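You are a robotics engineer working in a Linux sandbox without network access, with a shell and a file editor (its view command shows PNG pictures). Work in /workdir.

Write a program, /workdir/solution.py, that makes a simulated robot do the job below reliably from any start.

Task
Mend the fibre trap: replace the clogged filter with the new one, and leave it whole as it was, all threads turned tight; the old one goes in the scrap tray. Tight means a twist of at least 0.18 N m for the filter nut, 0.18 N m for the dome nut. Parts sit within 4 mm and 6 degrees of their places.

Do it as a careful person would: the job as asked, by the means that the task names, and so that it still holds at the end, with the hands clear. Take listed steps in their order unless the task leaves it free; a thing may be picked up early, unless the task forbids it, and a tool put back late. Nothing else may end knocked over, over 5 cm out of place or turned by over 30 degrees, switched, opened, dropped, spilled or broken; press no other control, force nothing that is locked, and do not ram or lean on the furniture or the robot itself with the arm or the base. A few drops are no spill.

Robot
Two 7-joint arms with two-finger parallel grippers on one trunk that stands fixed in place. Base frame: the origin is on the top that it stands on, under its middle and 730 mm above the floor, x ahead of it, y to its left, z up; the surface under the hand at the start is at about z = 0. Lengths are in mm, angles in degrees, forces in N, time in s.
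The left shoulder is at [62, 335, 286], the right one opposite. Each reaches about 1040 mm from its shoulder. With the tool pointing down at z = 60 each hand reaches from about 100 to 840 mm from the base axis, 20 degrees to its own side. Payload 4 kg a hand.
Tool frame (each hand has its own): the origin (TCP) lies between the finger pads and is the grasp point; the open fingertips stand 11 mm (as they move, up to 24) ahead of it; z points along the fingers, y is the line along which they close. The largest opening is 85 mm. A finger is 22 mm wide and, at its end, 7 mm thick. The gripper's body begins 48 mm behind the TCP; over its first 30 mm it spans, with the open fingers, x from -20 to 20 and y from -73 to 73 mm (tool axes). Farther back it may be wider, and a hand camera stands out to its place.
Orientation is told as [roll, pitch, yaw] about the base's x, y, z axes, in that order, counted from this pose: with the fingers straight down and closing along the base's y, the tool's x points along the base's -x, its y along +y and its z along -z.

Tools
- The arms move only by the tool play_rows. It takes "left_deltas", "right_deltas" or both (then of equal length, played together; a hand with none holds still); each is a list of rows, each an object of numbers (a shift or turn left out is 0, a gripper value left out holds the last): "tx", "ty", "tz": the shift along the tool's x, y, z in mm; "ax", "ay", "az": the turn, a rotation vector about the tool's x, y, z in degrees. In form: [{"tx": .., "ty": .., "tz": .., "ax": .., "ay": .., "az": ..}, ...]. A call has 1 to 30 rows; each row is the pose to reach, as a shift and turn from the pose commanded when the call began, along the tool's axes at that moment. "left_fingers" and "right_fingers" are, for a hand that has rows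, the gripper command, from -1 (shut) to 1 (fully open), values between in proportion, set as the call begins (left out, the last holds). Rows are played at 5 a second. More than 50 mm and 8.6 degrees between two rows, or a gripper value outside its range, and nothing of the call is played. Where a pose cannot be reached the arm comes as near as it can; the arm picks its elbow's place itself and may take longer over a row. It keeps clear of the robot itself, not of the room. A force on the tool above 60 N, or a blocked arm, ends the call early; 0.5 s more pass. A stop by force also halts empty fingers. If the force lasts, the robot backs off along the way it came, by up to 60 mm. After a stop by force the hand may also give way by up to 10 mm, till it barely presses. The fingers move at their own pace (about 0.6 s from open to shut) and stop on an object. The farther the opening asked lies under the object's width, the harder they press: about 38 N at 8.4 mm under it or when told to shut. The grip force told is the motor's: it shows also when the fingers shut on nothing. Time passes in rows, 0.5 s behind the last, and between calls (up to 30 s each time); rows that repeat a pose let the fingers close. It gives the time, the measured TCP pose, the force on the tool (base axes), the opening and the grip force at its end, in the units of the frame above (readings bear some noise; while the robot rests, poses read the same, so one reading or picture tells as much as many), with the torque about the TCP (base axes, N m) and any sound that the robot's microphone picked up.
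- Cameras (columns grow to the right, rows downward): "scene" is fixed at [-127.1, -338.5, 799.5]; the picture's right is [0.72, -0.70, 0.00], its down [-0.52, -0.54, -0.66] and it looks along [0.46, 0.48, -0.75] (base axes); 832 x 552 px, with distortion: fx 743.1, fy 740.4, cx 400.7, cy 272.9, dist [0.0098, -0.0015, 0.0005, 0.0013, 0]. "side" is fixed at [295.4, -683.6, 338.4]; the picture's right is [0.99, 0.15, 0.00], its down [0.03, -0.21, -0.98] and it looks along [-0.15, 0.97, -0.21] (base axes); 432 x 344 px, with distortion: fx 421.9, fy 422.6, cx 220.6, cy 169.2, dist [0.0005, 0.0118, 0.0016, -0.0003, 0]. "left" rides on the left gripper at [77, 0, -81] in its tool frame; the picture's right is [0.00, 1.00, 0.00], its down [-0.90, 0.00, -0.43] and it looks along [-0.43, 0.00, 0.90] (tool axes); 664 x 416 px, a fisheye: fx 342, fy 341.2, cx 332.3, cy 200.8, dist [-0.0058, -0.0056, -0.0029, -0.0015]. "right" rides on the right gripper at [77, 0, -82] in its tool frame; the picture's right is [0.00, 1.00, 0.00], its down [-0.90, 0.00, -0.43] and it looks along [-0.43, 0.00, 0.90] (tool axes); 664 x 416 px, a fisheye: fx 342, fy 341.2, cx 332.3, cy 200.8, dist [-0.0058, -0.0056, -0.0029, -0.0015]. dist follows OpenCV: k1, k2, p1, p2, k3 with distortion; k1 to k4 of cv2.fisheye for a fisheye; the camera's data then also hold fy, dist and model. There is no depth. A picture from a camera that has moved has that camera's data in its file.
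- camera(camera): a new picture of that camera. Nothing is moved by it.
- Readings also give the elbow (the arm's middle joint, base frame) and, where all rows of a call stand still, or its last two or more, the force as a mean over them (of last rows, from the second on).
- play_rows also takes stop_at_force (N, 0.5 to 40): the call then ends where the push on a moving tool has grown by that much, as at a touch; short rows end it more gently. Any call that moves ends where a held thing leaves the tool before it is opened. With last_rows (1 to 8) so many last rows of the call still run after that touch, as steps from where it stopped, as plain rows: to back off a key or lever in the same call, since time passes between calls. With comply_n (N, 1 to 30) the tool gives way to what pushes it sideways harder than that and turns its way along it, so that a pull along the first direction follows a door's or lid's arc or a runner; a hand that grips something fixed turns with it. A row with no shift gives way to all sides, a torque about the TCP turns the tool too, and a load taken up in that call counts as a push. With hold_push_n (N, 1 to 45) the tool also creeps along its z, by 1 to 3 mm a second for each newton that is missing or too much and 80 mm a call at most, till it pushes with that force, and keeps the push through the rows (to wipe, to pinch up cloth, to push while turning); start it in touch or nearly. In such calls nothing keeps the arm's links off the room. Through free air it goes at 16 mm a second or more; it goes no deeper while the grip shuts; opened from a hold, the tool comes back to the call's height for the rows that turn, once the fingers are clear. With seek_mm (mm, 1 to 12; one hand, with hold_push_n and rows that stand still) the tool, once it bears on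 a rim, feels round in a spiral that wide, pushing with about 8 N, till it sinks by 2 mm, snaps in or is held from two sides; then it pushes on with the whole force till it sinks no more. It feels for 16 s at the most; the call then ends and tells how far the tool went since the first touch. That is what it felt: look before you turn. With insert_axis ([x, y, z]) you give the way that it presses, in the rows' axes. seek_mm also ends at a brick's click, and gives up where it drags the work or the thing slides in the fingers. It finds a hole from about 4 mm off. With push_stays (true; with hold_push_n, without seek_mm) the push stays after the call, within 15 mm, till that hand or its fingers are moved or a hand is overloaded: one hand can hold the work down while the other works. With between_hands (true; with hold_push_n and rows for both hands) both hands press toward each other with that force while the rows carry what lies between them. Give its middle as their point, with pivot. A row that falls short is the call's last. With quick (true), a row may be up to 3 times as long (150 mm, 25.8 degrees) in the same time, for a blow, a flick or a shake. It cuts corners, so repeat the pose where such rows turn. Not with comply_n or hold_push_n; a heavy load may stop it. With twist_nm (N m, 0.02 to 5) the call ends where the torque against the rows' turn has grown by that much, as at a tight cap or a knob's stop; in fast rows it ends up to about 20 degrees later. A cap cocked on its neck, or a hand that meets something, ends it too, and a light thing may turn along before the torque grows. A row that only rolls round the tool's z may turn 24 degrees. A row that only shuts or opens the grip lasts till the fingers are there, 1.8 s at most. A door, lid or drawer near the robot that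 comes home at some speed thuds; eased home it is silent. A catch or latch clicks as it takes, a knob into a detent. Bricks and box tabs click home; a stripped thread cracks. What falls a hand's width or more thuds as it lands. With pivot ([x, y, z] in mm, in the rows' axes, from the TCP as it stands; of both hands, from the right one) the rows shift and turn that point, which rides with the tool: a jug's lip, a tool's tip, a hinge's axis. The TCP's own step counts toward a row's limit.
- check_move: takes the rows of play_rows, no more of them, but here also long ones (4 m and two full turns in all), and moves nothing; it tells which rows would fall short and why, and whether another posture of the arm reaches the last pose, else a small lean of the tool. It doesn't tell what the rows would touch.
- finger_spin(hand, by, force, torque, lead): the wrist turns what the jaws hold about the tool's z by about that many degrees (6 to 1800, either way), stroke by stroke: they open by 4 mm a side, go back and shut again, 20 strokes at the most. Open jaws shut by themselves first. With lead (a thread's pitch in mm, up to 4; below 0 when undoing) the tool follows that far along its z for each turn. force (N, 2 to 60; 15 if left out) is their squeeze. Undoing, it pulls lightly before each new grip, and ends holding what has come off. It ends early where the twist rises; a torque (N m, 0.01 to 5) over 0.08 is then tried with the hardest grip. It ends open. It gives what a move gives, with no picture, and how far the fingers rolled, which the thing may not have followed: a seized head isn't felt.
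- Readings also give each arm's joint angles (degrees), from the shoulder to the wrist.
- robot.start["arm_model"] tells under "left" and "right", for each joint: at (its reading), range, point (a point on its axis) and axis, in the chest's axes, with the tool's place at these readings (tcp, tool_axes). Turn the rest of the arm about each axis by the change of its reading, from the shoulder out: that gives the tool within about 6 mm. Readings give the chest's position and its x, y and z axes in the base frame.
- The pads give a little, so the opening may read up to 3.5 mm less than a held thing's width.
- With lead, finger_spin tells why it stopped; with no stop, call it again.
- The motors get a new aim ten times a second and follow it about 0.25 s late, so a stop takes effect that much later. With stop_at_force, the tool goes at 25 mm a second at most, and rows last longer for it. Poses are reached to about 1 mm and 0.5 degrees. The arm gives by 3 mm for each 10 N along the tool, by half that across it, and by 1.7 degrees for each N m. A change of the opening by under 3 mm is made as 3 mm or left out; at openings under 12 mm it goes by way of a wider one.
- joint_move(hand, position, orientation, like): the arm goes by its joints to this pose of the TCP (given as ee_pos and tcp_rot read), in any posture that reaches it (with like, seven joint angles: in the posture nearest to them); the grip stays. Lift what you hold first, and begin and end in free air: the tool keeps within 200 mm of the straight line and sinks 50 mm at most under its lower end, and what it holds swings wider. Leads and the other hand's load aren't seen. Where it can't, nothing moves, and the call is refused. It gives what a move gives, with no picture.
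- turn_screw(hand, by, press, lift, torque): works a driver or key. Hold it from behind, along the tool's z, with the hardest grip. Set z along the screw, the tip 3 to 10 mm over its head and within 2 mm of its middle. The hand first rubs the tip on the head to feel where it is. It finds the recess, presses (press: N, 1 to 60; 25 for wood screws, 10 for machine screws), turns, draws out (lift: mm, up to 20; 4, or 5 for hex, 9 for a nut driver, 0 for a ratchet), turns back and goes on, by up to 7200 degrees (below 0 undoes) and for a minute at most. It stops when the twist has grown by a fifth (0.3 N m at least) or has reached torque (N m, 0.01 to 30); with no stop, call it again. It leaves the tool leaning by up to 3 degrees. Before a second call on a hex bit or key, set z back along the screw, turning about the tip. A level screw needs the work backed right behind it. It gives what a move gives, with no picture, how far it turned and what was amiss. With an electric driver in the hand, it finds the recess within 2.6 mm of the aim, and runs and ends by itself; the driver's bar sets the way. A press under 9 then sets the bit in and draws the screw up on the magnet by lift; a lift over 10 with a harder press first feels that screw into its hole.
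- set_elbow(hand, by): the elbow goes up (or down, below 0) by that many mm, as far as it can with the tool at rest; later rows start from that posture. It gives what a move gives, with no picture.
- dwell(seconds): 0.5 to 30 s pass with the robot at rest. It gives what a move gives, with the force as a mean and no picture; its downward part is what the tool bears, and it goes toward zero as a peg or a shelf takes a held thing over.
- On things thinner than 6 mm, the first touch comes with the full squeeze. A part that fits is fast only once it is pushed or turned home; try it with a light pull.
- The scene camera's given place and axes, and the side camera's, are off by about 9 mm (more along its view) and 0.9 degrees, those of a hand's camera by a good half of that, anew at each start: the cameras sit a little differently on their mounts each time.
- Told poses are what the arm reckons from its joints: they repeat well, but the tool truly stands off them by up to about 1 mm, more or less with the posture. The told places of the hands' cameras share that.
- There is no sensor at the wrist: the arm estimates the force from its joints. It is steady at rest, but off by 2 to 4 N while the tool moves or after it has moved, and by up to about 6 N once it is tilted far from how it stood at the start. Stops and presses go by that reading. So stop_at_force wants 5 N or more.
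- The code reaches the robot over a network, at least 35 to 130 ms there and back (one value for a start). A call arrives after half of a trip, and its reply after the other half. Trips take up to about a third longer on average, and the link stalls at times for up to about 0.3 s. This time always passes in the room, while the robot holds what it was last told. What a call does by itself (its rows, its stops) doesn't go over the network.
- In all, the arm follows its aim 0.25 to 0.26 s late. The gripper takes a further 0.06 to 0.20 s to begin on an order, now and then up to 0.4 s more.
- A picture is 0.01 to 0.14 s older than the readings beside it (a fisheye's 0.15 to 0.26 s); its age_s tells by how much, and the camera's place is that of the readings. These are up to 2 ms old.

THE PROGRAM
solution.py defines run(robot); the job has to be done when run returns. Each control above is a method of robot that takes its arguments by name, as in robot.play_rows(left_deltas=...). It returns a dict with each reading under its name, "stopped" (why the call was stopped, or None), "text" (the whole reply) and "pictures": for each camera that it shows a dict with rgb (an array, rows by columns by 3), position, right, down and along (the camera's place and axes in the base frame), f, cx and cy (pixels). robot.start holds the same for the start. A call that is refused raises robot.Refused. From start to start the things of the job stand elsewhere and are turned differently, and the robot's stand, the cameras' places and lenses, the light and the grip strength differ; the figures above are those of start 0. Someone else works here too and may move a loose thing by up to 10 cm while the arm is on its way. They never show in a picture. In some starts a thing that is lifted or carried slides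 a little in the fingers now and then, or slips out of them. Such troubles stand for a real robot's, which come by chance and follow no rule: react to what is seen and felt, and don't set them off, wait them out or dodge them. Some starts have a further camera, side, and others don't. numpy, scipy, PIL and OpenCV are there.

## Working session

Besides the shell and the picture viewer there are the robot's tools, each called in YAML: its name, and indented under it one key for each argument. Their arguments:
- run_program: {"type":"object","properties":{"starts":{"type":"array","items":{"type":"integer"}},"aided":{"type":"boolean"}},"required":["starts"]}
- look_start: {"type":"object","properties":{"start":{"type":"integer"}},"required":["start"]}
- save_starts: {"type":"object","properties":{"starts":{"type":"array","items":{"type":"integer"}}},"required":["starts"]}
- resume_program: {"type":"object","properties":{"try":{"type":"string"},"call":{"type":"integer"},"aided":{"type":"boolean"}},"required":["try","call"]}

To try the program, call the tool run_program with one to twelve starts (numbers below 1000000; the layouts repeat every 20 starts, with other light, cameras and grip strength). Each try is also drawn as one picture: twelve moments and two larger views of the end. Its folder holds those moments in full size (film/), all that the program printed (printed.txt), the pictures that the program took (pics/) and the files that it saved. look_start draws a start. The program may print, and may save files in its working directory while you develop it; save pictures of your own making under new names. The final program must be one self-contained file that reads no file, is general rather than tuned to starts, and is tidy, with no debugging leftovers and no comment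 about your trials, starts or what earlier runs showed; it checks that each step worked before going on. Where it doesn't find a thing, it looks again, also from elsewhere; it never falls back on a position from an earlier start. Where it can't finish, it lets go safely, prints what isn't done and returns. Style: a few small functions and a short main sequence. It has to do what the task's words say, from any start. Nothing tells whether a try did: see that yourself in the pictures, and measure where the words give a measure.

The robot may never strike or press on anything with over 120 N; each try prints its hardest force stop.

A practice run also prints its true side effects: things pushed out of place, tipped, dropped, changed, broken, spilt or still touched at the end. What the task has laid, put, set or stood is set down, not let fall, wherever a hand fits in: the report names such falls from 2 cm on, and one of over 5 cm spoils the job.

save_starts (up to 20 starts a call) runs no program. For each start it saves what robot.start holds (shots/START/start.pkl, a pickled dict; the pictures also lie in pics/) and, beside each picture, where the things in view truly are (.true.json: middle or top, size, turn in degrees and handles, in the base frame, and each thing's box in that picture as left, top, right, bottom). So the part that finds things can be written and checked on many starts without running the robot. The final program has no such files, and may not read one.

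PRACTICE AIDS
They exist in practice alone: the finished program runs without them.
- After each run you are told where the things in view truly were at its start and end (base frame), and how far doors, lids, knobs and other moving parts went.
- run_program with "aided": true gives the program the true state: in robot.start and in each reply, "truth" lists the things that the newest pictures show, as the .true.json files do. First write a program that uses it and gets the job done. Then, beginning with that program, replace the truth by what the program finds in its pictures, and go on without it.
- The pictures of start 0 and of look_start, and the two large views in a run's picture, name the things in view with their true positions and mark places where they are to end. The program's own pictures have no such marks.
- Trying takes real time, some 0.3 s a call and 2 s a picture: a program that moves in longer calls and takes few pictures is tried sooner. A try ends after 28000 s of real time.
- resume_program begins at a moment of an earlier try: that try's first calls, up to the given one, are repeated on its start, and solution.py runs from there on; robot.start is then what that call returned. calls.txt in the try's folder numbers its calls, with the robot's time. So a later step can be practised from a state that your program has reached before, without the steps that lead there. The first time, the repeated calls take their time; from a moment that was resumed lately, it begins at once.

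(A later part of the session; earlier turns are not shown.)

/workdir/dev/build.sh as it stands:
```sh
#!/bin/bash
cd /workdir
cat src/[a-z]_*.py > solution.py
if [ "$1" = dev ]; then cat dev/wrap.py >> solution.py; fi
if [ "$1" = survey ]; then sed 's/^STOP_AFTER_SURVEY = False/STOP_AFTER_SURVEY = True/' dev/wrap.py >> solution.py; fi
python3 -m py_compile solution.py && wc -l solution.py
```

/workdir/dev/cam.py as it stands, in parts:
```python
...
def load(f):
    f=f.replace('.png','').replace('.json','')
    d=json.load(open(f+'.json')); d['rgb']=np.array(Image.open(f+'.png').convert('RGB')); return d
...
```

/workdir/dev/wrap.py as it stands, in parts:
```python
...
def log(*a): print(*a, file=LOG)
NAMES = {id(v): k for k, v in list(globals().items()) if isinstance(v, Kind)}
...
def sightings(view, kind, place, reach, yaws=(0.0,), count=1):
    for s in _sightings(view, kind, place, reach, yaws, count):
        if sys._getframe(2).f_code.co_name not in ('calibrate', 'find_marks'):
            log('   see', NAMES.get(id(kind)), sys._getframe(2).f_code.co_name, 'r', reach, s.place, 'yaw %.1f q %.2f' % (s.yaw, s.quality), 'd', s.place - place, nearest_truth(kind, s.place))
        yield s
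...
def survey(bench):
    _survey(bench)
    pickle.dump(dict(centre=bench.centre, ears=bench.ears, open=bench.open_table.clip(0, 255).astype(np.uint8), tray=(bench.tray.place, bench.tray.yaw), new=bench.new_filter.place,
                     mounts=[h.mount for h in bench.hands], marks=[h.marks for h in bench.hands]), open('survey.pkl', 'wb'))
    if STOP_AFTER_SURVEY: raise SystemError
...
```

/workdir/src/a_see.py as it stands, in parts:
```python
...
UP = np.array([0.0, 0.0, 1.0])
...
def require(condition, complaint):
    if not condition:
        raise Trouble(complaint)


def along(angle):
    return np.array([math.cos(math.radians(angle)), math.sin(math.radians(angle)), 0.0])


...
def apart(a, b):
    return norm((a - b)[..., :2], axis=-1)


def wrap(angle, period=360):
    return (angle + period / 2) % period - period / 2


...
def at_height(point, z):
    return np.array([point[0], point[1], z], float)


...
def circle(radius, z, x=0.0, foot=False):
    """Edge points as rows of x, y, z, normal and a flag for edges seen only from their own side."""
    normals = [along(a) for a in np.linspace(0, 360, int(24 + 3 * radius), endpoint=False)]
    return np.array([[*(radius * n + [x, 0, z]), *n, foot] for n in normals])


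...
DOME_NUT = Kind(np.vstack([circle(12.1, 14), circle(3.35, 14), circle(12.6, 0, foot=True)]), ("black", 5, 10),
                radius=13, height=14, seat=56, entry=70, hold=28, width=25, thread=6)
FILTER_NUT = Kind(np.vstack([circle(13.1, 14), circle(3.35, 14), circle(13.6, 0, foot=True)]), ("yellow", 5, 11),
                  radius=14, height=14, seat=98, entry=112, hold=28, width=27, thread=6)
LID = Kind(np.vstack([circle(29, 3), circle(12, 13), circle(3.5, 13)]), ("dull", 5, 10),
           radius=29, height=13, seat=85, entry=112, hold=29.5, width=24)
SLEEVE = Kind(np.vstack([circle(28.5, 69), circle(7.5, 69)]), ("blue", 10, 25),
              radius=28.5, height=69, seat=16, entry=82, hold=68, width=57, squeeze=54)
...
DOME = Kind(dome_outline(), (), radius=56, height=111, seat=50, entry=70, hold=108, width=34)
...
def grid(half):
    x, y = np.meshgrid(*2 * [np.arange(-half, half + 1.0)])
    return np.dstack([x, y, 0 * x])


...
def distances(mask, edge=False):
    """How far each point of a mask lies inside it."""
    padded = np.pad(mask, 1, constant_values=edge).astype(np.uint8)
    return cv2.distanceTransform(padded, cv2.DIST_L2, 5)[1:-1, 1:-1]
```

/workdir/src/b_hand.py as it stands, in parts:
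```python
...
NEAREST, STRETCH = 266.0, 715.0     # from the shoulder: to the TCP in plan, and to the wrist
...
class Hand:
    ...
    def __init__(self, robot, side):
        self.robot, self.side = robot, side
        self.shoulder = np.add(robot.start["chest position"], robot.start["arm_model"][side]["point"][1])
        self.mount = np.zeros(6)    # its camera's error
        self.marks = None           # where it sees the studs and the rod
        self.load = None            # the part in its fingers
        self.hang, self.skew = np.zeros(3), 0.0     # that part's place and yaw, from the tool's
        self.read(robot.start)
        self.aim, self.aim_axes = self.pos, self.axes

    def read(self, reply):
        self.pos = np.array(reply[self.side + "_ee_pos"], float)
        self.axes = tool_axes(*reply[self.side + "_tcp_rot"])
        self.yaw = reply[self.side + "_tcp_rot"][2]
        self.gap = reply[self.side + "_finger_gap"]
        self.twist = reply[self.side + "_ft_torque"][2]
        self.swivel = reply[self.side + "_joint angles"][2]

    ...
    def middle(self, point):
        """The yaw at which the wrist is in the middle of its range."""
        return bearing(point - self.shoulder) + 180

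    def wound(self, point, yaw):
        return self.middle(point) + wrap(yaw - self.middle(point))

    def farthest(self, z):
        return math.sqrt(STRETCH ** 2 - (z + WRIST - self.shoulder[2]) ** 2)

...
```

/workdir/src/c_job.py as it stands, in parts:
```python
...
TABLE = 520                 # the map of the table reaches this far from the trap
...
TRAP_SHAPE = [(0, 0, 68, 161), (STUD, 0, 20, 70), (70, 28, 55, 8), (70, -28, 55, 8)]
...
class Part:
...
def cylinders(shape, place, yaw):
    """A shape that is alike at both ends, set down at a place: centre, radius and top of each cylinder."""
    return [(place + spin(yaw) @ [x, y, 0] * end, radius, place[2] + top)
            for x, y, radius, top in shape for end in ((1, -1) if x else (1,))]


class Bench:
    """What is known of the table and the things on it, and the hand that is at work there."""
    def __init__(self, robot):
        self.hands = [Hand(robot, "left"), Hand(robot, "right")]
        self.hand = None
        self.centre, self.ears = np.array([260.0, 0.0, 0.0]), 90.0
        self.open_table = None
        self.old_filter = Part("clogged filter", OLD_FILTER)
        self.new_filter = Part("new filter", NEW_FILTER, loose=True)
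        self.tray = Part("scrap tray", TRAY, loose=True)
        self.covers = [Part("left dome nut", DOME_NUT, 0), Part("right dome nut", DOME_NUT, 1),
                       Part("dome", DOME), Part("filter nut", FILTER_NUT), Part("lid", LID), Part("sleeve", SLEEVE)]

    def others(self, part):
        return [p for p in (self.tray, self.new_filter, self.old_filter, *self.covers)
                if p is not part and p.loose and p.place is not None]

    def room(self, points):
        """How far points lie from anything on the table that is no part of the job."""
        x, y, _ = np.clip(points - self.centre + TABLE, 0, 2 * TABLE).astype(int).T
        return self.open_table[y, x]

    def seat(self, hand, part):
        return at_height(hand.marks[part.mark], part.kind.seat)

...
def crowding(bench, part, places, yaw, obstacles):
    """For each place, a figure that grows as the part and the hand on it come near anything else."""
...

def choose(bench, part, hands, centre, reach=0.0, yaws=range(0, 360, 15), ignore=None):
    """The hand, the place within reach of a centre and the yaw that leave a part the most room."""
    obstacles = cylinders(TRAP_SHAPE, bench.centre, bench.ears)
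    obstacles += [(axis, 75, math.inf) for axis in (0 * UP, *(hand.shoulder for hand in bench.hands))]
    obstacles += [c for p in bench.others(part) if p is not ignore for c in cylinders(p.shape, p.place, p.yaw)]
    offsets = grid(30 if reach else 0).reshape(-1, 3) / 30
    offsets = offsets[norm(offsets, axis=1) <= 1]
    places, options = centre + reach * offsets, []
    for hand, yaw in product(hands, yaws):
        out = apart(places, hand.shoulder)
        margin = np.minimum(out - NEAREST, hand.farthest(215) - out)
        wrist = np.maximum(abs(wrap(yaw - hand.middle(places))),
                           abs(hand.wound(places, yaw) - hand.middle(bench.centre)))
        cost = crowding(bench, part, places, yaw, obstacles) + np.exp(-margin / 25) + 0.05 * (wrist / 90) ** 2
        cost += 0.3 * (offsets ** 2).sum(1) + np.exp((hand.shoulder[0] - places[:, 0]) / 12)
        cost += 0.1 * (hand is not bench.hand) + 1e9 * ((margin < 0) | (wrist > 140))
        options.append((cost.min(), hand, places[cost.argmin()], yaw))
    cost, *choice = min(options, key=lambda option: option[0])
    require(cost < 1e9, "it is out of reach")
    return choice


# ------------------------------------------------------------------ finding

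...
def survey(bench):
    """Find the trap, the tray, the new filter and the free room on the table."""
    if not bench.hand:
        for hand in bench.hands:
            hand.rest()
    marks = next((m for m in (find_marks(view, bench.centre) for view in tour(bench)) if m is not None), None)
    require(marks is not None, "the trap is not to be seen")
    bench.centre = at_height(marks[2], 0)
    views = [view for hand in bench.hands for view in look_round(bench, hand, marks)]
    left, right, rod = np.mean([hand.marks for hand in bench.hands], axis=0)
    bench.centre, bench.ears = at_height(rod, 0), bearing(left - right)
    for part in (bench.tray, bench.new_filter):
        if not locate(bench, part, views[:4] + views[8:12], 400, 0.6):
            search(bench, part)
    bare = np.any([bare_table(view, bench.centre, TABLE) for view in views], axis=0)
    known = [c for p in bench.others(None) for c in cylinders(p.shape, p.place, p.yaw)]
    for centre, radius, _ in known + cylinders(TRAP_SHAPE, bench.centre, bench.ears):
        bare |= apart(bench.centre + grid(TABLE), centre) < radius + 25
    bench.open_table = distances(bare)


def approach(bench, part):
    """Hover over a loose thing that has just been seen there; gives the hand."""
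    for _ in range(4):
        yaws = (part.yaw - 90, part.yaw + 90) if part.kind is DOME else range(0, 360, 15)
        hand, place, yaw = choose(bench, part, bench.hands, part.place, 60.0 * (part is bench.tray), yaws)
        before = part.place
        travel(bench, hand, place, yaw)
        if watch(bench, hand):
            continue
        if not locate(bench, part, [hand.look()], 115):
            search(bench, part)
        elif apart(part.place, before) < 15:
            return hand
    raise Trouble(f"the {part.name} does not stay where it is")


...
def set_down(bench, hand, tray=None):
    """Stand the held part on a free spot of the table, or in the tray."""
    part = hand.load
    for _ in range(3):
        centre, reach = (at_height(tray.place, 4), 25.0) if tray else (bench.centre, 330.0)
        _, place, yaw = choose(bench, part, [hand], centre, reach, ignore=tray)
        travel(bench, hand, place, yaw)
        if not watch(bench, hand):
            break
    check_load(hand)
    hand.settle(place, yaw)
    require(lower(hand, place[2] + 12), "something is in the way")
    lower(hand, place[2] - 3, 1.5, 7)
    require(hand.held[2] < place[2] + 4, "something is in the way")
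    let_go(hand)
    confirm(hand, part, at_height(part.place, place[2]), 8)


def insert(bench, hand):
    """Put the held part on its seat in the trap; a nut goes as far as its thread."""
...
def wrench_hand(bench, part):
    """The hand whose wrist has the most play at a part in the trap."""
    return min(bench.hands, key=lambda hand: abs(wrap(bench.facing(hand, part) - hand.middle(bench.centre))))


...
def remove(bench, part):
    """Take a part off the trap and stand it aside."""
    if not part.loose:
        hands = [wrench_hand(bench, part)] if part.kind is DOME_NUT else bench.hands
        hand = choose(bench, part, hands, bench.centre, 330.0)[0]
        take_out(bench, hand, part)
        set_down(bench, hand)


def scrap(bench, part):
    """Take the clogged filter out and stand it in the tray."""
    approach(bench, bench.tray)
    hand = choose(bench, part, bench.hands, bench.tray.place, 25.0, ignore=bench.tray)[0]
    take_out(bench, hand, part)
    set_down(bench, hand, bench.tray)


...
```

```bash
cd /workdir; ls runs/017_start20; cut -c1-200 runs/017_start20/log.txt | grep -v "truth\|camera" | head -90; for s in 21 22 23; do grep "calibrate\|find_marks" runs/017_start$s/log.txt | cut -c1-200; done
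```

```text
calls.txt
film
film.png
log.txt
pics
printed.txt
solution.py
survey.pkl
>> survey . @0
#1 t8.2 L joint_move  -> [476.6, 334.3, 800.4] [0.0, 65.1, -179.8] F[-1.0, 0.4, -1.0] Tz 0.06 gap 85.0/0.2 j[0, 53, 1]
#2 t15.8 R joint_move  -> [481.6, -335.5, 799.9] [0.1, 64.8, -179.7] F[4.9, -2.5, -1.3] Tz 0.68 gap 85.0/0.1 j[0, 52, 2]
#3 t19.1 L joint_move  -> [259.3, -0.3, 340.4] [0.1, 0.1, 121.3] F[2.1, 0.0, 0.6] Tz 0.18 gap 85.0/0.1 j[-2, 88, 0]
#4 t20.1 L 2x[0.0, 0.0, -40.0, 0.0]  -> [259.1, -0.0, 380.3] [0.1, 0.2, 121.4] F[-0.4, 0.1, -1.7] Tz 0.04 gap 85.0/0.0 j[-2, 82, 0]
#5 t23.0 L 12x[-15.1, 24.9, 0.3, 93.9]  -> [230.7, 0.5, 379.3] [-0.2, 0.1, 27.5] F[2.0, 1.9, 0.4] Tz -0.01 gap 85.0/0.1 j[-15, 84, 87]
   see DOME_NUT g r 300 [235.45 -59.92  56.  ] yaw 0.0 q 0.69 d [-24.55 -59.92   0.  ] err [-1.55 -1.92  0.  ] tyaw -90.0 tilt 0
   see DOME_NUT g r 300 [233.29 115.84  56.  ] yaw 0.0 q 0.73 d [-26.71 115.84   0.  ] err [-3.71 -2.16  0.  ] tyaw -90.0 tilt 0
   see DOME_NUT g r 300 [ 291.61 -162.22   56.  ] yaw 0.0 q 0.52 d [  31.61 -162.22   -0.  ] err [  54.61 -104.22   -0.  ] tyaw -90.0 tilt 0
   see DOME_NUT g r 300 [252.18  41.9   56.  ] yaw -0.0 q 0.47 d [-7.82 41.9  -0.  ] err [ 15.18 -76.1   -0.  ] tyaw -90.0 tilt 0
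   see DOME_NUT g r 300 [399.58 -72.53  56.  ] yaw 0.0 q 0.37 d [139.58 -72.53   0.  ] err [162.58 -14.53   0.  ] tyaw -90.0 tilt 0
   see DOME_NUT g r 300 [270.09  96.79  56.  ] yaw 0.0 q 0.37 d [10.09 96.79  0.  ] err [ 33.09 -21.21   0.  ] tyaw -90.0 tilt 0
   see DOME_NUT g r 300 [372.85 -71.66  56.  ] yaw -0.0 q 0.35 d [112.85 -71.66   0.  ] err [135.85 -13.66   0.  ] tyaw -90.0 tilt 0
   see DOME_NUT g r 300 [ 273.41 -138.21   56.  ] yaw -0.0 q 0.39 d [  13.41 -138.21    0.  ] err [ 36.41 -80.21   0.  ] tyaw -90.0 tilt 0
<< find_marks . [260.   0.   0.] = [[233.29 115.84  56.  ] [235.45 -59.92  56.  ] [231.57  25.86  50.  ]] cpu 0.4
#8 t25.9 L 4x[-77.4, 24.6, 59.3, 27.9]  -> [288.6, 58.1, 320.3] [0.0, 0.2, -0.7] F[-1.2, -0.1, -0.1] Tz 0.05 gap 85.0/0.0 j[-13, 96, 129]
#11 t29.8 L 11x[113.0, -65.2, 0.3, -80.0]  -> [174.6, -7.0, 319.8] [-0.1, -0.2, 79.6] F[1.3, 1.1, -0.4] Tz 0.08 gap 85.0/0.0 j[-16, 96, 26]
#14 t33.5 L 10x[-84.5, -99.8, -0.2, -80.0]  -> [288.8, 58.5, 320.5] [0.2, -0.3, 159.6] F[-0.5, -1.0, 0.6] Tz -0.04 gap 85.0/0.0 j[2, 96, -28]
#17 t37.1 L 10x[-84.0, 100.4, 0.5, -80.0]  -> [174.1, -6.7, 319.8] [0.3, 0.1, -120.7] F[1.5, 0.3, -2.5] Tz 0.05 gap 85.0/0.1 j[-2, 96, -131]
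#20 t40.5 L 5x[113.5, 65.5, 99.8, 0.0]  -> [288.1, 57.3, 220.0] [0.1, 0.1, -120.4] F[-0.4, 0.1, 0.5] Tz 0.05 gap 85.0/0.0 j[5, 110, -108]
#23 t45.2 L 11x[-112.1, -65.3, 0.0, 80.0]  -> [175.6, -5.1, 220.6] [0.0, 0.0, 159.6] F[1.7, 0.5, -1.1] Tz 0.04 gap 85.0/0.0 j[-10, 109, -53]
#26 t48.8 L 10x[83.4, -98.4, 0.6, 80.0]  -> [288.3, 57.5, 219.8] [0.0, -0.1, 79.4] F[-1.9, -1.5, -1.6] Tz 0.02 gap 85.0/0.0 j[-18, 109, 45]
#29 t52.5 L 10x[83.2, 99.8, -0.2, 80.0]  -> [174.8, -6.7, 219.9] [0.0, -0.2, -0.6] F[0.4, 1.5, 1.1] Tz 0.09 gap 85.0/0.0 j[-38, 108, 96]
<< calibrate [. . . .] [[233.29 115.84  56.  ] [235.45 -59.92  56.  ] [231.57  25.86  50.  ]] = [[ 1.59  3.26  0.39  0.03  0.14 -0.12] [[236.6  118.49  56.  ] [236.97 -57.9   56.  ] [236.67  30.3   50
#32 t55.5 L 4x[0.0, 0.0, -120.1, 0.0]  -> [174.6, -5.5, 339.8] [-0.1, -0.1, -0.4] F[-0.2, -0.6, -0.3] Tz 0.09 gap 85.0/0.1 j[-40, 93, 102]
#33 t57.2 L 2x[-56.7, 31.9, -0.2, 0.0]  -> [231.2, 24.6, 340.0] [0.0, -0.1, -0.4] F[0.4, 0.4, -0.3] Tz -0.06 gap 85.0/0.0 j[-37, 93, 114]
#34 t63.6 L joint_move  -> [477.0, 334.2, 799.3] [0.2, 65.1, -179.9] F[-1.1, -0.6, -0.2] Tz 0.08 gap 85.0/0.0 j[0, 53, 1]
#35 t67.2 R joint_move  -> [230.5, 25.9, 339.9] [0.0, -0.1, -115.2] F[0.5, -0.8, 0.0] Tz 0.16 gap 85.0/0.0 j[-2, 87, 0]
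#36 t70.7 R 15x[0.0, -65.0, 20.0, 120.0]  -> [173.3, 53.6, 320.3] [-0.2, 0.0, 124.5] F[0.4, -1.6, 0.4] Tz 0.11 gap 85.0/0.2 j[10, 89, -126]
#39 t74.4 R 10x[112.3, -64.6, 0.3, -80.0]  -> [290.2, -1.9, 319.4] [0.0, 0.0, -155.1] F[0.2, -0.5, 0.5] Tz 0.05 gap 85.0/0.1 j[4, 89, -28]
#42 t78.3 R 11x[-83.4, -99.6, -0.6, -80.0]  -> [172.8, 53.4, 319.8] [-0.2, 0.0, -75.2] F[1.0, -1.1, -0.7] Tz 0.09 gap 85.0/0.1 j[-11, 89, 28]
#45 t82.1 R 11x[-83.4, 99.6, -0.2, -80.0]  -> [289.5, -2.0, 320.3] [0.0, -0.2, 4.9] F[1.2, -1.1, -0.6] Tz 0.1 gap 85.0/0.1 j[-18, 88, 125]
#48 t84.8 R 5x[111.7, 65.1, 100.3, 0.0]  -> [172.1, 54.3, 219.5] [-0.2, -0.1, 4.9] F[-0.6, -1.6, 0.5] Tz 0.04 gap 85.0/0.1 j[-21, 101, 103]
#51 t88.5 R 10x[-113.2, -65.8, -0.5, 80.0]  -> [291.7, -2.2, 220.7] [-0.2, -0.1, -75.2] F[0.2, -0.9, 0.5] Tz 0.0 gap 85.0/0.0 j[0, 101, 50]
#54 t92.1 R 10x[84.2, -100.8, 0.7, 80.0]  -> [172.9, 53.5, 219.7] [-0.1, 0.0, -155.6] F[1.0, -1.8, 1.2] Tz 0.09 gap 85.0/0.0 j[11, 102, -45]
#57 t95.8 R 10x[83.5, 99.5, -0.3, 80.0]  -> [290.3, -2.2, 220.6] [0.0, -0.3, 124.7] F[0.7, -0.8, -0.5] Tz 0.12 gap 85.0/0.1 j[28, 103, -99]
<< calibrate [. . . .] [[233.29 115.84  56.  ] [235.45 -59.92  56.  ] [231.57  25.86  50.  ]] = [[ 3.99  5.96  5.32 -0.31 -0.23  0.2 ] [[237.16 119.65  56.  ] [236.96 -56.46  56.  ] [236.81  31.29  50
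   see TRAY g r 400 [335.14 333.35  -0.  ] yaw 75.6 q 0.86 d [ 98.22 302.41  -0.  ] err [-0.86 -0.65 -0.  ] tyaw -105.0 tilt 0
   see TRAY g r 400 [329.26 310.55  -0.  ] yaw 75.8 q 0.68 d [ 92.34 279.6   -0.  ] err [ -6.74 -23.45  -0.  ] tyaw -105.0 tilt 0
   see TRAY g r 400 [335.62 333.54   0.  ] yaw 76.2 q 0.85 d [ 98.69 302.6    0.  ] err [-0.38 -0.46  0.  ] tyaw -105.0 tilt 0
   see TRAY g r 400 [329.6  310.58  -0.  ] yaw 75.3 q 0.72 d [ 92.68 279.64  -0.  ] err [ -6.4  -23.42  -0.  ] tyaw -105.0 tilt 0
   see TRAY g r 400 [337.17 333.39   0.  ] yaw 76.0 q 0.88 d [100.25 302.45   0.  ] err [ 1.17 -0.61  0.  ] tyaw -105.0 tilt 0
   see TRAY g r 400 [331.68 311.57   0.  ] yaw 75.9 q 0.73 d [ 94.76 280.63   0.  ] err [ -4.32 -22.43   0.  ] tyaw -105.0 tilt 0
   see TRAY g r 400 [-146.19  -77.38   -0.  ] yaw -31.2 q 0.04 d [-383.11 -108.32   -0.  ] err [-482.19 -411.38   -0.  ] tyaw -105.0 tilt 0
   see TRAY g r 400 [-156.09  -42.04    0.  ] yaw 23.1 q 0.04 d [-393.02  -72.99    0.  ] err [-492.09 -376.04    0.  ] tyaw -105.0 tilt 0
   see TRAY g r 400 [336.58 334.39  -0.  ] yaw 75.7 q 0.82 d [ 99.65 303.45  -0.  ] err [ 0.58  0.39 -0.  ] tyaw -105.0 tilt 0
   see TRAY g r 400 [329.92 307.88  -0.  ] yaw 76.2 q 0.70 d [ 93.   276.94  -0.  ] err [ -6.08 -26.12  -0.  ] tyaw -105.0 tilt 0
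   see TRAY g r 400 [333.91 320.32  -0.  ] yaw 75.6 q 0.27 d [ 96.99 289.37  -0.  ] err [ -2.09 -13.68  -0.  ] tyaw -105.0 tilt 0
   see TRAY g r 400 [270.19 322.02  -0.  ] yaw -80.5 q 0.21 d [ 33.27 291.08  -0.  ] err [-65.81 -11.98  -0.  ] tyaw -105.0 tilt 0
   see TRAY g r 400 [397.36 265.65   0.  ] yaw 11.0 q 0.04 d [160.44 234.71   0.  ] err [ 61.36 -68.35   0.  ] tyaw -105.0 tilt 0
   see TRAY g r 400 [348.87 303.37  -0.  ] yaw 9.7 q 0.01 d [111.95 272.43  -0.  ] err [ 12.87 -30.63  -0.  ] tyaw -105.0 tilt 0
   see TRAY g r 400 [336.15 334.6   -0.  ] yaw 75.8 q 0.86 d [ 99.22 303.66  -0.  ] err [ 0.15  0.6  -0.  ] tyaw -105.0 tilt 0
   see TRAY g r 400 [329.56 308.83  -0.  ] yaw 75.9 q 0.70 d [ 92.64 277.89  -0.  ] err [ -6.44 -25.17  -0.  ] tyaw -105.0 tilt 0
<< locate . scrap tray [. . . .] 400 0.60 = True cpu 14.1
   see NEW_FILTER g r 400 [ 294.35 -161.87   -0.  ] yaw -0.0 q 0.94 d [  57.43 -192.81   -0.  ] err [-0.65  0.13 -0.  ] tyaw 53.0 tilt 0
   see NEW_FILTER g r 400 [385.11 -93.22  -0.  ] yaw 0.0 q 0.53 d [ 148.19 -124.16   -0.  ] err [90.11 68.78 -0.  ] tyaw 53.0 tilt 0
   see NEW_FILTER g r 400 [ 382.92 -104.76    0.  ] yaw -0.0 q 0.57 d [ 145.99 -135.71    0.  ] err [87.92 57.24  0.  ] tyaw 53.0 tilt 0
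   see NEW_FILTER g r 400 [587.66 -93.7    0.  ] yaw 0.0 q 0.46 d [ 350.74 -124.65    0.  ] err [292.66  68.3    0.  ] tyaw 53.0 tilt 0
   see NEW_FILTER g r 400 [ 294.72 -161.91   -0.  ] yaw 0.0 q 0.94 d [  57.8  -192.85   -0.  ] err [-0.28  0.09 -0.  ] tyaw 53.0 tilt 0
   see NEW_FILTER g r 400 [ 307.58 -127.96    0.  ] yaw -0.0 q 0.40 d [  70.66 -158.9     0.  ] err [12.58 34.04  0.  ] tyaw 53.0 tilt 0
   see NEW_FILTER g r 400 [ 294.29 -161.25   -0.  ] yaw -0.0 q 0.93 d [  57.37 -192.19   -0.  ] err [-0.71  0.75 -0.  ] tyaw 53.0 tilt 0
   see NEW_FILTER g r 400 [385.29 -93.32  -0.  ] yaw -0.0 q 0.56 d [ 148.37 -124.26   -0.  ] err [90.29 68.68 -0.  ] tyaw 53.0 tilt 0
   see NEW_FILTER g r 400 [567.31 154.7   -0.  ] yaw -0.0 q 0.49 d [330.39 123.76  -0.  ] err [272.31 316.7   -0.  ] tyaw 53.0 tilt 0
   see NEW_FILTER g r 400 [468.98 168.58  -0.  ] yaw -0.0 q 0.37 d [232.06 137.64  -0.  ] err [173.98 330.58  -0.  ] tyaw 53.0 tilt 0
   see NEW_FILTER g r 400 [ 294.95 -160.6    -0.  ] yaw -0.0 q 0.93 d [  58.02 -191.54   -0.  ] err [-0.05  1.4  -0.  ] tyaw 53.0 tilt 0
   see NEW_FILTER g r 400 [182.67  36.05   0.  ] yaw 0.0 q 0.47 d [-54.25   5.11   0.  ] err [-112.33  198.05    0.  ] tyaw 53.0 tilt 0
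   see NEW_FILTER g r 400 [ 294.26 -160.69   -0.  ] yaw -0.0 q 0.92 d [  57.34 -191.64   -0.  ] err [-0.74  1.31 -0.  ] tyaw 53.0 tilt 0
   see NEW_FILTER g r 400 [588.43 108.11  -0.  ] yaw 0.0 q 0.56 d [351.51  77.17  -0.  ] err [293.43 270.11  -0.  ] tyaw 53.0 tilt 0
   see NEW_FILTER g r 400 [ 294.43 -160.67   -0.  ] yaw 0.0 q 0.94 d [  57.51 -191.61   -0.  ] err [-0.57  1.33 -0.  ] tyaw 53.0 tilt 0
   see NEW_FILTER g r 400 [385.98 -97.25  -0.  ] yaw 0.0 q 0.56 d [ 149.06 -128.2    -0.  ] err [90.98 64.75 -0.  ] tyaw 53.0 tilt 0
<< locate . new filter [. . . .] 400 0.60 = True cpu 2.7
<< find_marks . [260.   0.   0.] = [[ 235.28   68.31   56.  ] [ 236.12 -108.81   56.  ] [ 235.29  -19.72   50.  ]] cpu 0.5
<< calibrate [. . . .] [[ 235.28   68.31   56.  ] [ 236.12 -108.81   56.  ] [ 235.29  -19.72   50.  ]] = [[-2.78 -1.03  1.25  0.21 -0.16 -0.08] [[ 236.45   67.31   56.  ] [ 236.79 -108.85   56.  ] [ 2
<< calibrate [. . . .] [[ 235.28   68.31   56.  ] [ 236.12 -108.81   56.  ] [ 235.29  -19.72   50.  ]] = [[ 0.57 -1.44 -4.42  0.51 -0.21 -0.45] [[ 238.47   67.53   56.  ] [ 238.31 -108.87   56.  ] [ 2
<< find_marks . [260.   0.   0.] = [[246.21 117.03  56.  ] [246.67 -61.73  56.  ] [249.06  30.19  50.  ]] cpu 0.4
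<< calibrate [. . . .] [[246.21 117.03  56.  ] [246.67 -61.73  56.  ] [249.06  30.19  50.  ]] = [[ 2.75 -9.92  4.18  0.2  -0.45 -0.28] [[236.81 118.02  56.  ] [236.45 -58.    56.  ] [236.58  29.74  50
<< calibrate [. . . .] [[246.21 117.03  56.  ] [246.67 -61.73  56.  ] [249.06  30.19  50.  ]] = [[-0.25 -3.46 -0.45  0.28 -0.34 -0.07] [[236.72 119.28  56.  ] [237.12 -56.98  56.  ] [236.91  30.94  50
<< find_marks . [260.   0.   0.] = [[ 280.84   17.16   56.  ] [ 281.81 -155.45   56.  ] [ 281.57  -68.97   50.  ]] cpu 0.5
<< calibrate [. . . .] [[ 280.84   17.16   56.  ] [ 281.81 -155.45   56.  ] [ 281.57  -68.97   50.  ]] = [[ 1.93  1.14 -6.95  0.6   0.48  0.05] [[ 286.49   17.95   56.  ] [ 286.87 -158.78   56.  ] [ 2
<< calibrate [. . . .] [[ 280.84   17.16   56.  ] [ 281.81 -155.45   56.  ] [ 281.57  -68.97   50.  ]] = [[-0.89  3.24 -6.33  0.38 -0.83 -0.58] [[ 286.76   17.1    56.  ] [ 286.3  -159.17   56.  ] [ 2
```

```bash
cd /workdir; python3 - <<'E'
import re
s=open('src/b_hand.py').read()
s=s.replace('''self.shoulder = np.add(robot.start["chest position"], robot.start["arm_model"][side]["point"][1])''','''self.shoulder = np.array([62.0, 335.0 if side == "left" else -335.0, 286.0])''')
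open('src/b_hand.py','w').write(s)
s=open('dev/wrap.py').read()
s=s.replace('''        if sys._getframe(2).f_code.co_name not in ('calibrate', 'find_marks'):
            log('   see', NAMES.get(id(kind)), sys._getframe(2).f_code.co_name,''','''        who = sys._getframe(1).f_code.co_name
        if who == 'sight': who = sys._getframe(2).f_code.co_name
        if who not in ('calibrate', 'find_marks') and (reach < 400 or s.quality > 0.55):
            log('   see', NAMES.get(id(kind)), who,''')
open('dev/wrap.py','w').write(s)
E
cat > dev/t4.py <<'E'
import sys,glob,time,pickle; sys.path.insert(0,'/workdir/dev')
exec(''.join(open(f).read() for f in sorted(glob.glob('/workdir/src/[a-z]_*.py'))))
from PIL import Image
np.set_printoptions(precision=0,suppress=True,linewidth=200)
class R: start=pickle.load(open('shots/0/start.pkl','rb'))
ims=[]
for d in sys.argv[1:]:
    S=pickle.load(open(d+'/survey.pkl','rb'))
    b=Bench(R); b.centre,b.ears,b.open_table=S['centre'],S['ears'],S['open'].astype(float)
    b.tray.place,b.tray.yaw=S['tray']; b.new_filter.place=S['new']
    im=cv2.applyColorMap((S['open'].astype(float)*2).clip(0,255).astype(np.uint8),cv2.COLORMAP_VIRIDIS)[...,::-1].copy(); im[S['open']==0]=0
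    px=lambda p:tuple(int(v) for v in (p-b.centre+TABLE)[:2])
    out=[]; t=time.time()
    def draw(p,hand,yaw):
        for c,r,_ in cylinders(p.shape,p.place,p.yaw): cv2.circle(im,px(c),int(r),(255,60,60) if hand.side=='left' else (255,255,255),-1 if p is not b.tray else 2)
        cv2.line(im,px(p.place),px(p.place-80*along(yaw)),(0,0,0),3)
    for p in b.covers:
        hands=[wrench_hand(b,p)] if p.kind is DOME_NUT else b.hands
        hand,place,yaw=choose(b,p,hands,b.centre,330.); b.hand=hand
        p.place,p.yaw,p.loose=place,yaw+90,True; draw(p,hand,yaw)
        out.append('%s%s'%(hand.side[0].upper(),place[:2]))
    hand,place,yaw=choose(b,b.old_filter,b.hands,b.tray.place,25.,ignore=b.tray); b.hand=hand
    out.append('tray %s%s'%(hand.side[0].upper(),(place-b.tray.place)[:2])); draw(b.tray,hand,yaw)
    hand,place,yaw=choose(b,b.new_filter,b.hands,b.new_filter.place); draw(b.new_filter,hand,yaw)
    for c,r,_ in cylinders(TRAP_SHAPE,b.centre,b.ears): cv2.circle(im,px(c),int(r),(255,150,0),2)
    print(d,*out,'%.0fs'%(time.time()-t))
    im=im.transpose(1,0,2)[::-1,::-1][220:920,40:1000]
    ims.append(cv2.resize(im,None,fx=.42,fy=.42,interpolation=cv2.INTER_AREA))
while len(ims)%4: ims.append(ims[0]*0)
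Image.fromarray(np.vstack([np.hstack(ims[i:i+4]) for i in range(0,len(ims),4)])).save('dev/m1.png')
E
python3 dev/t4.py runs/017_start2?
```

```text
runs/017_start20 R[237. 229.] L[ 138. -156.] R[ 94. 174.] L[ 204. -178.] L[  83. -145.] R[292. 207.] tray L[18. -2.] 2s
runs/017_start21 R[216. 188.] L[ 106. -153.] R[117. 166.] R[304. 144.] R[227. 276.] L[ 293. -219.] tray L[ 3. -3.] 2s
runs/017_start22 R[ 369. -156.] L[ 281. -167.] R[ 479. -189.] L[ 193. -178.] R[ 94. 152.] R[ 347. -101.] tray R[ 2. -2.] 2s
runs/017_start23 R[133. 138.] L[ 243. -258.] R[ 474. -302.] R[243. 248.] L[364. 248.] L[ 111. -126.] tray R[-1.  2.] 2s
```

View /workdir/dev/m1.png

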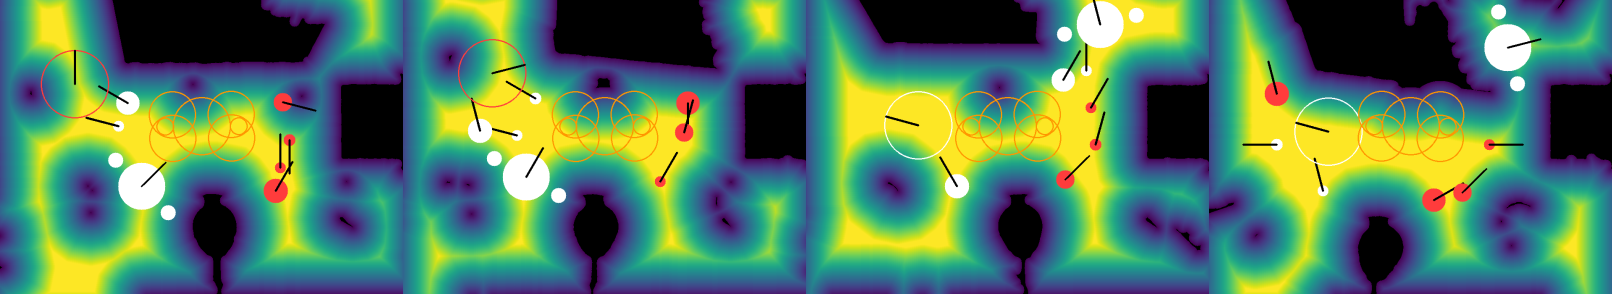

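```bash
cd /workdir; python3 - <<'E'
s=open('src/c_job.py').read()
s=s.replace('''        self.open_table = None
''','''        self.open_table = None      # map of how far each point lies from anything that is no part of the job
        self.dome_room = []         # kept free while the dome is on the trap
''')
s=s.replace('''        self.covers = [Part("left dome nut", DOME_NUT, 0), Part("right dome nut", DOME_NUT, 1),
                       Part("dome", DOME), Part("filter nut", FILTER_NUT), Part("lid", LID), Part("sleeve", SLEEVE)]
''','''        self.dome = Part("dome", DOME)
        self.covers = [Part("left dome nut", DOME_NUT, 0), Part("right dome nut", DOME_NUT, 1), self.dome,
                       Part("filter nut", FILTER_NUT), Part("lid", LID), Part("sleeve", SLEEVE)]
''')
s=s.replace('''    def seat(self, hand, part):''','''    def spots(self, tray=None):
        """Where a part might be stood: on the near side of the table, or in the tray."""
        if tray:
            offsets = 3 * grid(8).reshape(-1, 3)
            return at_height(tray.place, 4) + offsets[norm(offsets, axis=1) < 25]
        return np.array(list(product(np.arange(70, self.centre[0] + 75, 10),
                                     self.centre[1] + np.arange(-330, 331, 10), [0])))

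    def seat(self, hand, part):''')
a=s.index('def choose('); b=s.index('# ------------------------------------------------------------------ finding')
s=s[:a]+'''def choose(bench, part, hands, places, yaws=range(0, 360, 15), ignore=None):
    """Of these hands, places and yaws, those that leave a part the most room."""
    obstacles = cylinders(TRAP_SHAPE, bench.centre, bench.ears)
    obstacles += [(axis, 75, math.inf) for axis in (0 * UP, *(hand.shoulder for hand in bench.hands))]
    obstacles += [c for p in bench.others(part) if p is not ignore for c in cylinders(p.shape, p.place, p.yaw)]
    obstacles += bench.dome_room if part.kind is DOME_NUT else []
    aside, options = apart(places, places.mean(0)), []
    for hand, yaw in product(hands, yaws):
        out = apart(places, hand.shoulder)
        margin = np.minimum(out - NEAREST, hand.farthest(215) - out)
        wrist = np.maximum(abs(wrap(yaw - hand.middle(places))),
                           abs(hand.wound(places, yaw) - hand.middle(bench.centre)))
        cost = (crowding(bench, part, places, yaw, obstacles) + np.exp(-margin / 25) + 0.05 * (wrist / 90) ** 2
                + 0.3 * (aside / (aside.max() + 1)) ** 2 + 0.1 * (hand is not bench.hand))
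        cost[(margin < 0) | (wrist > 140)] = math.inf
        options.append((cost.min(), hand, places[cost.argmin()], yaw))
    cost, *choice = min(options, key=lambda option: option[0])
    require(cost < math.inf, "it is out of reach")
    return choice


'''+s[b:]
s=s.replace('''    bench.open_table = distances(bare)
''','''    bench.open_table = distances(distances(~bare) < 12) - 12
    _, place, yaw = choose(bench, bench.dome, bench.hands, bench.spots())
    bench.dome_room = cylinders(bench.dome.shape, place, yaw + 90)
''')
s=s.replace('''choose(bench, part, bench.hands, part.place, 60.0 * (part is bench.tray), yaws)''','''choose(bench, part, bench.hands, bench.spots(part) if part is bench.tray else part.place[None], yaws)''')
s=s.replace('''        centre, reach = (at_height(tray.place, 4), 25.0) if tray else (bench.centre, 330.0)
        _, place, yaw = choose(bench, part, [hand], centre, reach, ignore=tray)''','''        _, place, yaw = choose(bench, part, [hand], bench.spots(tray), ignore=tray)''')
s=s.replace('choose(bench, part, hands, bench.centre, 330.0)[0]','choose(bench, part, hands, bench.spots())[0]')
s=s.replace('choose(bench, part, bench.hands, bench.tray.place, 25.0, ignore=bench.tray)[0]','choose(bench, part, bench.hands, bench.spots(bench.tray), ignore=bench.tray)[0]')
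open('src/c_job.py','w').write(s)
s=open('dev/t4.py').read()
s=s.replace("choose(b,p,hands,b.centre,330.)","choose(b,p,hands,b.spots())").replace("b.tray.place,25.,ignore","b.spots(b.tray),ignore").replace("b.hands,b.new_filter.place)","b.hands,b.new_filter.place[None])")
s=s.replace("    for p in b.covers:","    if '017' in d: b.open_table=distances(distances(S['open']==0)<12)-12\n    _,place,yaw=choose(b,b.dome,b.hands,b.spots()); b.dome_room=cylinders(b.dome.shape,place,yaw+90)\n    for p in b.covers:")
open('dev/t4.py','w').write(s)
E
python3 dev/t4.py runs/017_start2?; dev/build.sh dev
```

```text
runs/017_start20 R[230. 231.] L[300. 201.] L[ 160. -179.] R[ 90. 151.] R[160. 201.] R[220. 291.] tray L[15.  3.] 1s
runs/017_start21 R[310. 139.] L[ 100. -151.] R[160. 189.] L[ 290. -231.] L[ 150. -191.] R[260. 179.] tray L[6. 0.] 1s
runs/017_start22 R[ 90. 151.] L[ 180. -179.] L[ 310. -169.] L[  70. -169.] R[130. 181.] L[ 170. -129.] tray R[ 3. -3.] 1s
runs/017_start23 R[250. 259.] L[ 250. -251.] R[110. 139.] L[360. 259.] L[ 120. -121.] R[ 360. -301.] tray R[3. 3.] 2s
991 solution.py
```

run_program:
  starts: [24,25,26]
  aided: true

```text
start 24: the program ran to its end; ended at 1193 s after 547 calls; force stops 0; side effects: none; picture: runs/018_start24/film.png
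truly, at the start (base frame, mm): new filter middle [97.0, -179.0, 34.0], turned -102.0 degrees; foam sleeve middle [237.0, -20.0, 51.0], turned -90.0 degrees; filter lid middle [237.0, -20.0, 92.0], turned -90.0 degrees; trap dome middle [237.0, -20.0, 106.0], turned -90.0 degrees; filter nut middle [237.0, -20.0, 105.0], turned -90.0 degrees; dome nut middle [237.0, 68.0, 63.0], turned -90.0 degrees; dome nut middle [237.0, -108.0, 63.0], turned -90.0 degrees; scrap tray top [265.0, 233.0, 4.0], turned -92.0 degrees; fibre trap leaflet middle [481.0, -76.0, 133.0], turned -98.0 degrees; clamp bar middle [247.0, -377.0, 21.0], turned 0.0 degrees; scrap tray middle [265.0, 233.0, 15.0], turned -92.0 degrees; clamp bar middle [247.0, -425.0, 21.0], turned 0.0 degrees; strip holder middle [247.0, -443.0, 9.0], turned -90.0 degrees
truly, at the end (base frame, mm): new filter middle [97.0, -179.0, 34.0], turned -102.0 degrees; foam sleeve middle [171.0, 136.0, 41.0], turned -94.0 degrees; filter lid middle [69.0, 173.0, 7.0], turned 150.0 degrees; trap dome middle [240.0, -241.0, 56.0], turned -30.0 degrees; filter nut middle [159.0, 181.0, 7.0], turned -98.0 degrees; dome nut middle [118.0, 150.0, 7.0], turned -68.0 degrees; dome nut middle [98.0, -120.0, 7.0], turned -8.0 degrees; clogged filter middle [237.0, -20.0, 48.0], turned -90.0 degrees; scrap tray top [265.0, 233.0, 4.0], turned -92.0 degrees
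remove: the sleeve is not where it should be
remove: the sleeve is not where it should be
remove: the sleeve is not where it should be
Not done: remove sleeve scrap clogged filter refit new filter refit sleeve refit lid refit filter nut refit dome refit right dome nut refit left dome nut
calls 547 t 1193.0 cpu 33

start 25: the program ran to its end; ended at 1133 s after 531 calls; force stops 0; side effects: ft disc is still touched; picture: runs/018_start25/film.png
truly, at the start (base frame, mm): new filter middle [198.0, -135.0, 34.0], turned -175.0 degrees; foam sleeve middle [237.0, 30.0, 51.0], turned -90.0 degrees; filter lid middle [237.0, 30.0, 92.0], turned -90.0 degrees; trap dome middle [237.0, 30.0, 106.0], turned -90.0 degrees; filter nut middle [237.0, 30.0, 105.0], turned -90.0 degrees; dome nut middle [237.0, 118.0, 63.0], turned -90.0 degrees; dome nut middle [237.0, -58.0, 63.0], turned -90.0 degrees; scrap tray top [343.0, 339.0, 4.0], turned -86.0 degrees; fibre trap leaflet middle [479.0, 2.0, 133.0], turned -88.0 degrees; scrap tray middle [343.0, 339.0, 15.0], turned -86.0 degrees
truly, at the end (base frame, mm): new filter middle [198.0, -135.0, 34.0], turned -175.0 degrees; foam sleeve middle [201.0, 230.0, 35.0], turned 150.0 degrees; filter lid middle [202.0, 230.0, 75.0], turned 150.0 degrees; trap dome middle [281.0, -181.0, 56.0], turned -135.0 degrees; filter nut middle [272.0, 207.0, 7.0], turned 154.0 degrees; dome nut middle [102.0, 149.0, 7.0], turned 67.0 degrees; dome nut middle [109.0, -152.0, 7.0], turned 83.0 degrees; clogged filter middle [237.0, 30.0, 48.0], turned -90.0 degrees; scrap tray top [343.0, 339.0, 4.0], turned -86.0 degrees; scrap tray middle [343.0, 339.0, 15.0], turned -86.0 degrees; fibre trap leaflet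 middle [479.0, 2.0, 133.0], turned -88.0 degrees
remove: it slipped out of the fingers
remove: something is in the way
k)
             ~^^^^^^^^^
  File "solution.py", line 860, in recover
    set_down(bench, hand)
    ~~~~~~~~^^^^^^^^^^^^^
  File "solution.py", line 943, in g
    try: r = f(*a, **k)
             ~^^^^^^^^^
  File "solution.py", line 728, in set_down
    require(lower(hand, place[2] + 12), "something is in the way")
    ~~~~~~~^^^^^^^^^^^^^^^^^^^^^^^^^^^^^^^^^^^^^^^^^^^^^^^^^^^^^^^
  File "solution.py", line 21, in require
    raise Trouble(complaint)
<run_path>.Trouble: something is in the way

calls 531 t 1132.8 cpu 32

start 26: the program ran to its end; ended at 1151 s after 534 calls; force stops 0; side effects: ft disc is still touched; picture: runs/018_start26/film.png
truly, at the start (base frame, mm): new filter middle [62.0, -156.0, 34.0], turned -102.0 degrees; foam sleeve middle [237.0, -70.0, 51.0], turned -90.0 degrees; filter lid middle [237.0, -70.0, 92.0], turned -90.0 degrees; trap dome middle [237.0, -70.0, 106.0], turned -90.0 degrees; filter nut middle [237.0, -70.0, 105.0], turned -90.0 degrees; dome nut middle [237.0, 18.0, 63.0], turned -90.0 degrees; dome nut middle [237.0, -158.0, 63.0], turned -90.0 degrees; scrap tray top [322.0, 246.0, 4.0], turned -67.0 degrees; fibre trap leaflet middle [510.0, -71.0, 133.0], turned -89.0 degrees; scrap tray middle [322.0, 246.0, 15.0], turned -67.0 degrees; clamp bar middle [247.0, -427.0, 21.0], turned 0.0 degrees; clamp bar middle [247.0, -475.0, 21.0], turned 0.0 degrees; heating strip middle [247.0, -520.0, 19.0], turned 0.0 degrees; strip holder middle [247.0, -493.0, 9.0], turned -90.0 degrees; insulating bar middle [247.0, -562.0, 25.0], turned 0.0 degrees
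truly, at the end (base frame, mm): new filter middle [62.0, -156.0, 34.0], turned -102.0 degrees; foam sleeve middle [199.0, 231.0, 34.0], turned -135.0 degrees; filter lid middle [200.0, 231.0, 75.0], turned -135.0 degrees; trap dome middle [148.0, 141.0, 56.0], turned -15.0 degrees; filter nut middle [220.0, -269.0, 7.0], turned 84.0 degrees; dome nut middle [310.0, 100.0, 7.0], turned -7.0 degrees; dome nut middle [290.0, -250.0, 7.0], turned 25.0 degrees; clogged filter middle [238.0, -70.0, 48.0], turned -90.0 degrees; scrap tray top [322.0, 246.0, 4.0], turned -67.0 degrees; scrap tray middle [322.0, 246.0, 15.0], turned -67.0 degrees; fibre trap leaflet middle [510.0, -71.0, 133.0], turned -89.0 degrees
remove: something is in the way
k)
             ~^^^^^^^^^
  File "solution.py", line 860, in recover
    set_down(bench, hand)
    ~~~~~~~~^^^^^^^^^^^^^
  File "solution.py", line 943, in g
    try: r = f(*a, **k)
             ~^^^^^^^^^
  File "solution.py", line 728, in set_down
    require(lower(hand, place[2] + 12), "something is in the way")
    ~~~~~~~^^^^^^^^^^^^^^^^^^^^^^^^^^^^^^^^^^^^^^^^^^^^^^^^^^^^^^^
  File "solution.py", line 21, in require
    raise Trouble(complaint)
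<run_path>.Trouble: something is in the way

calls 534 t 1150.6 cpu 40
```

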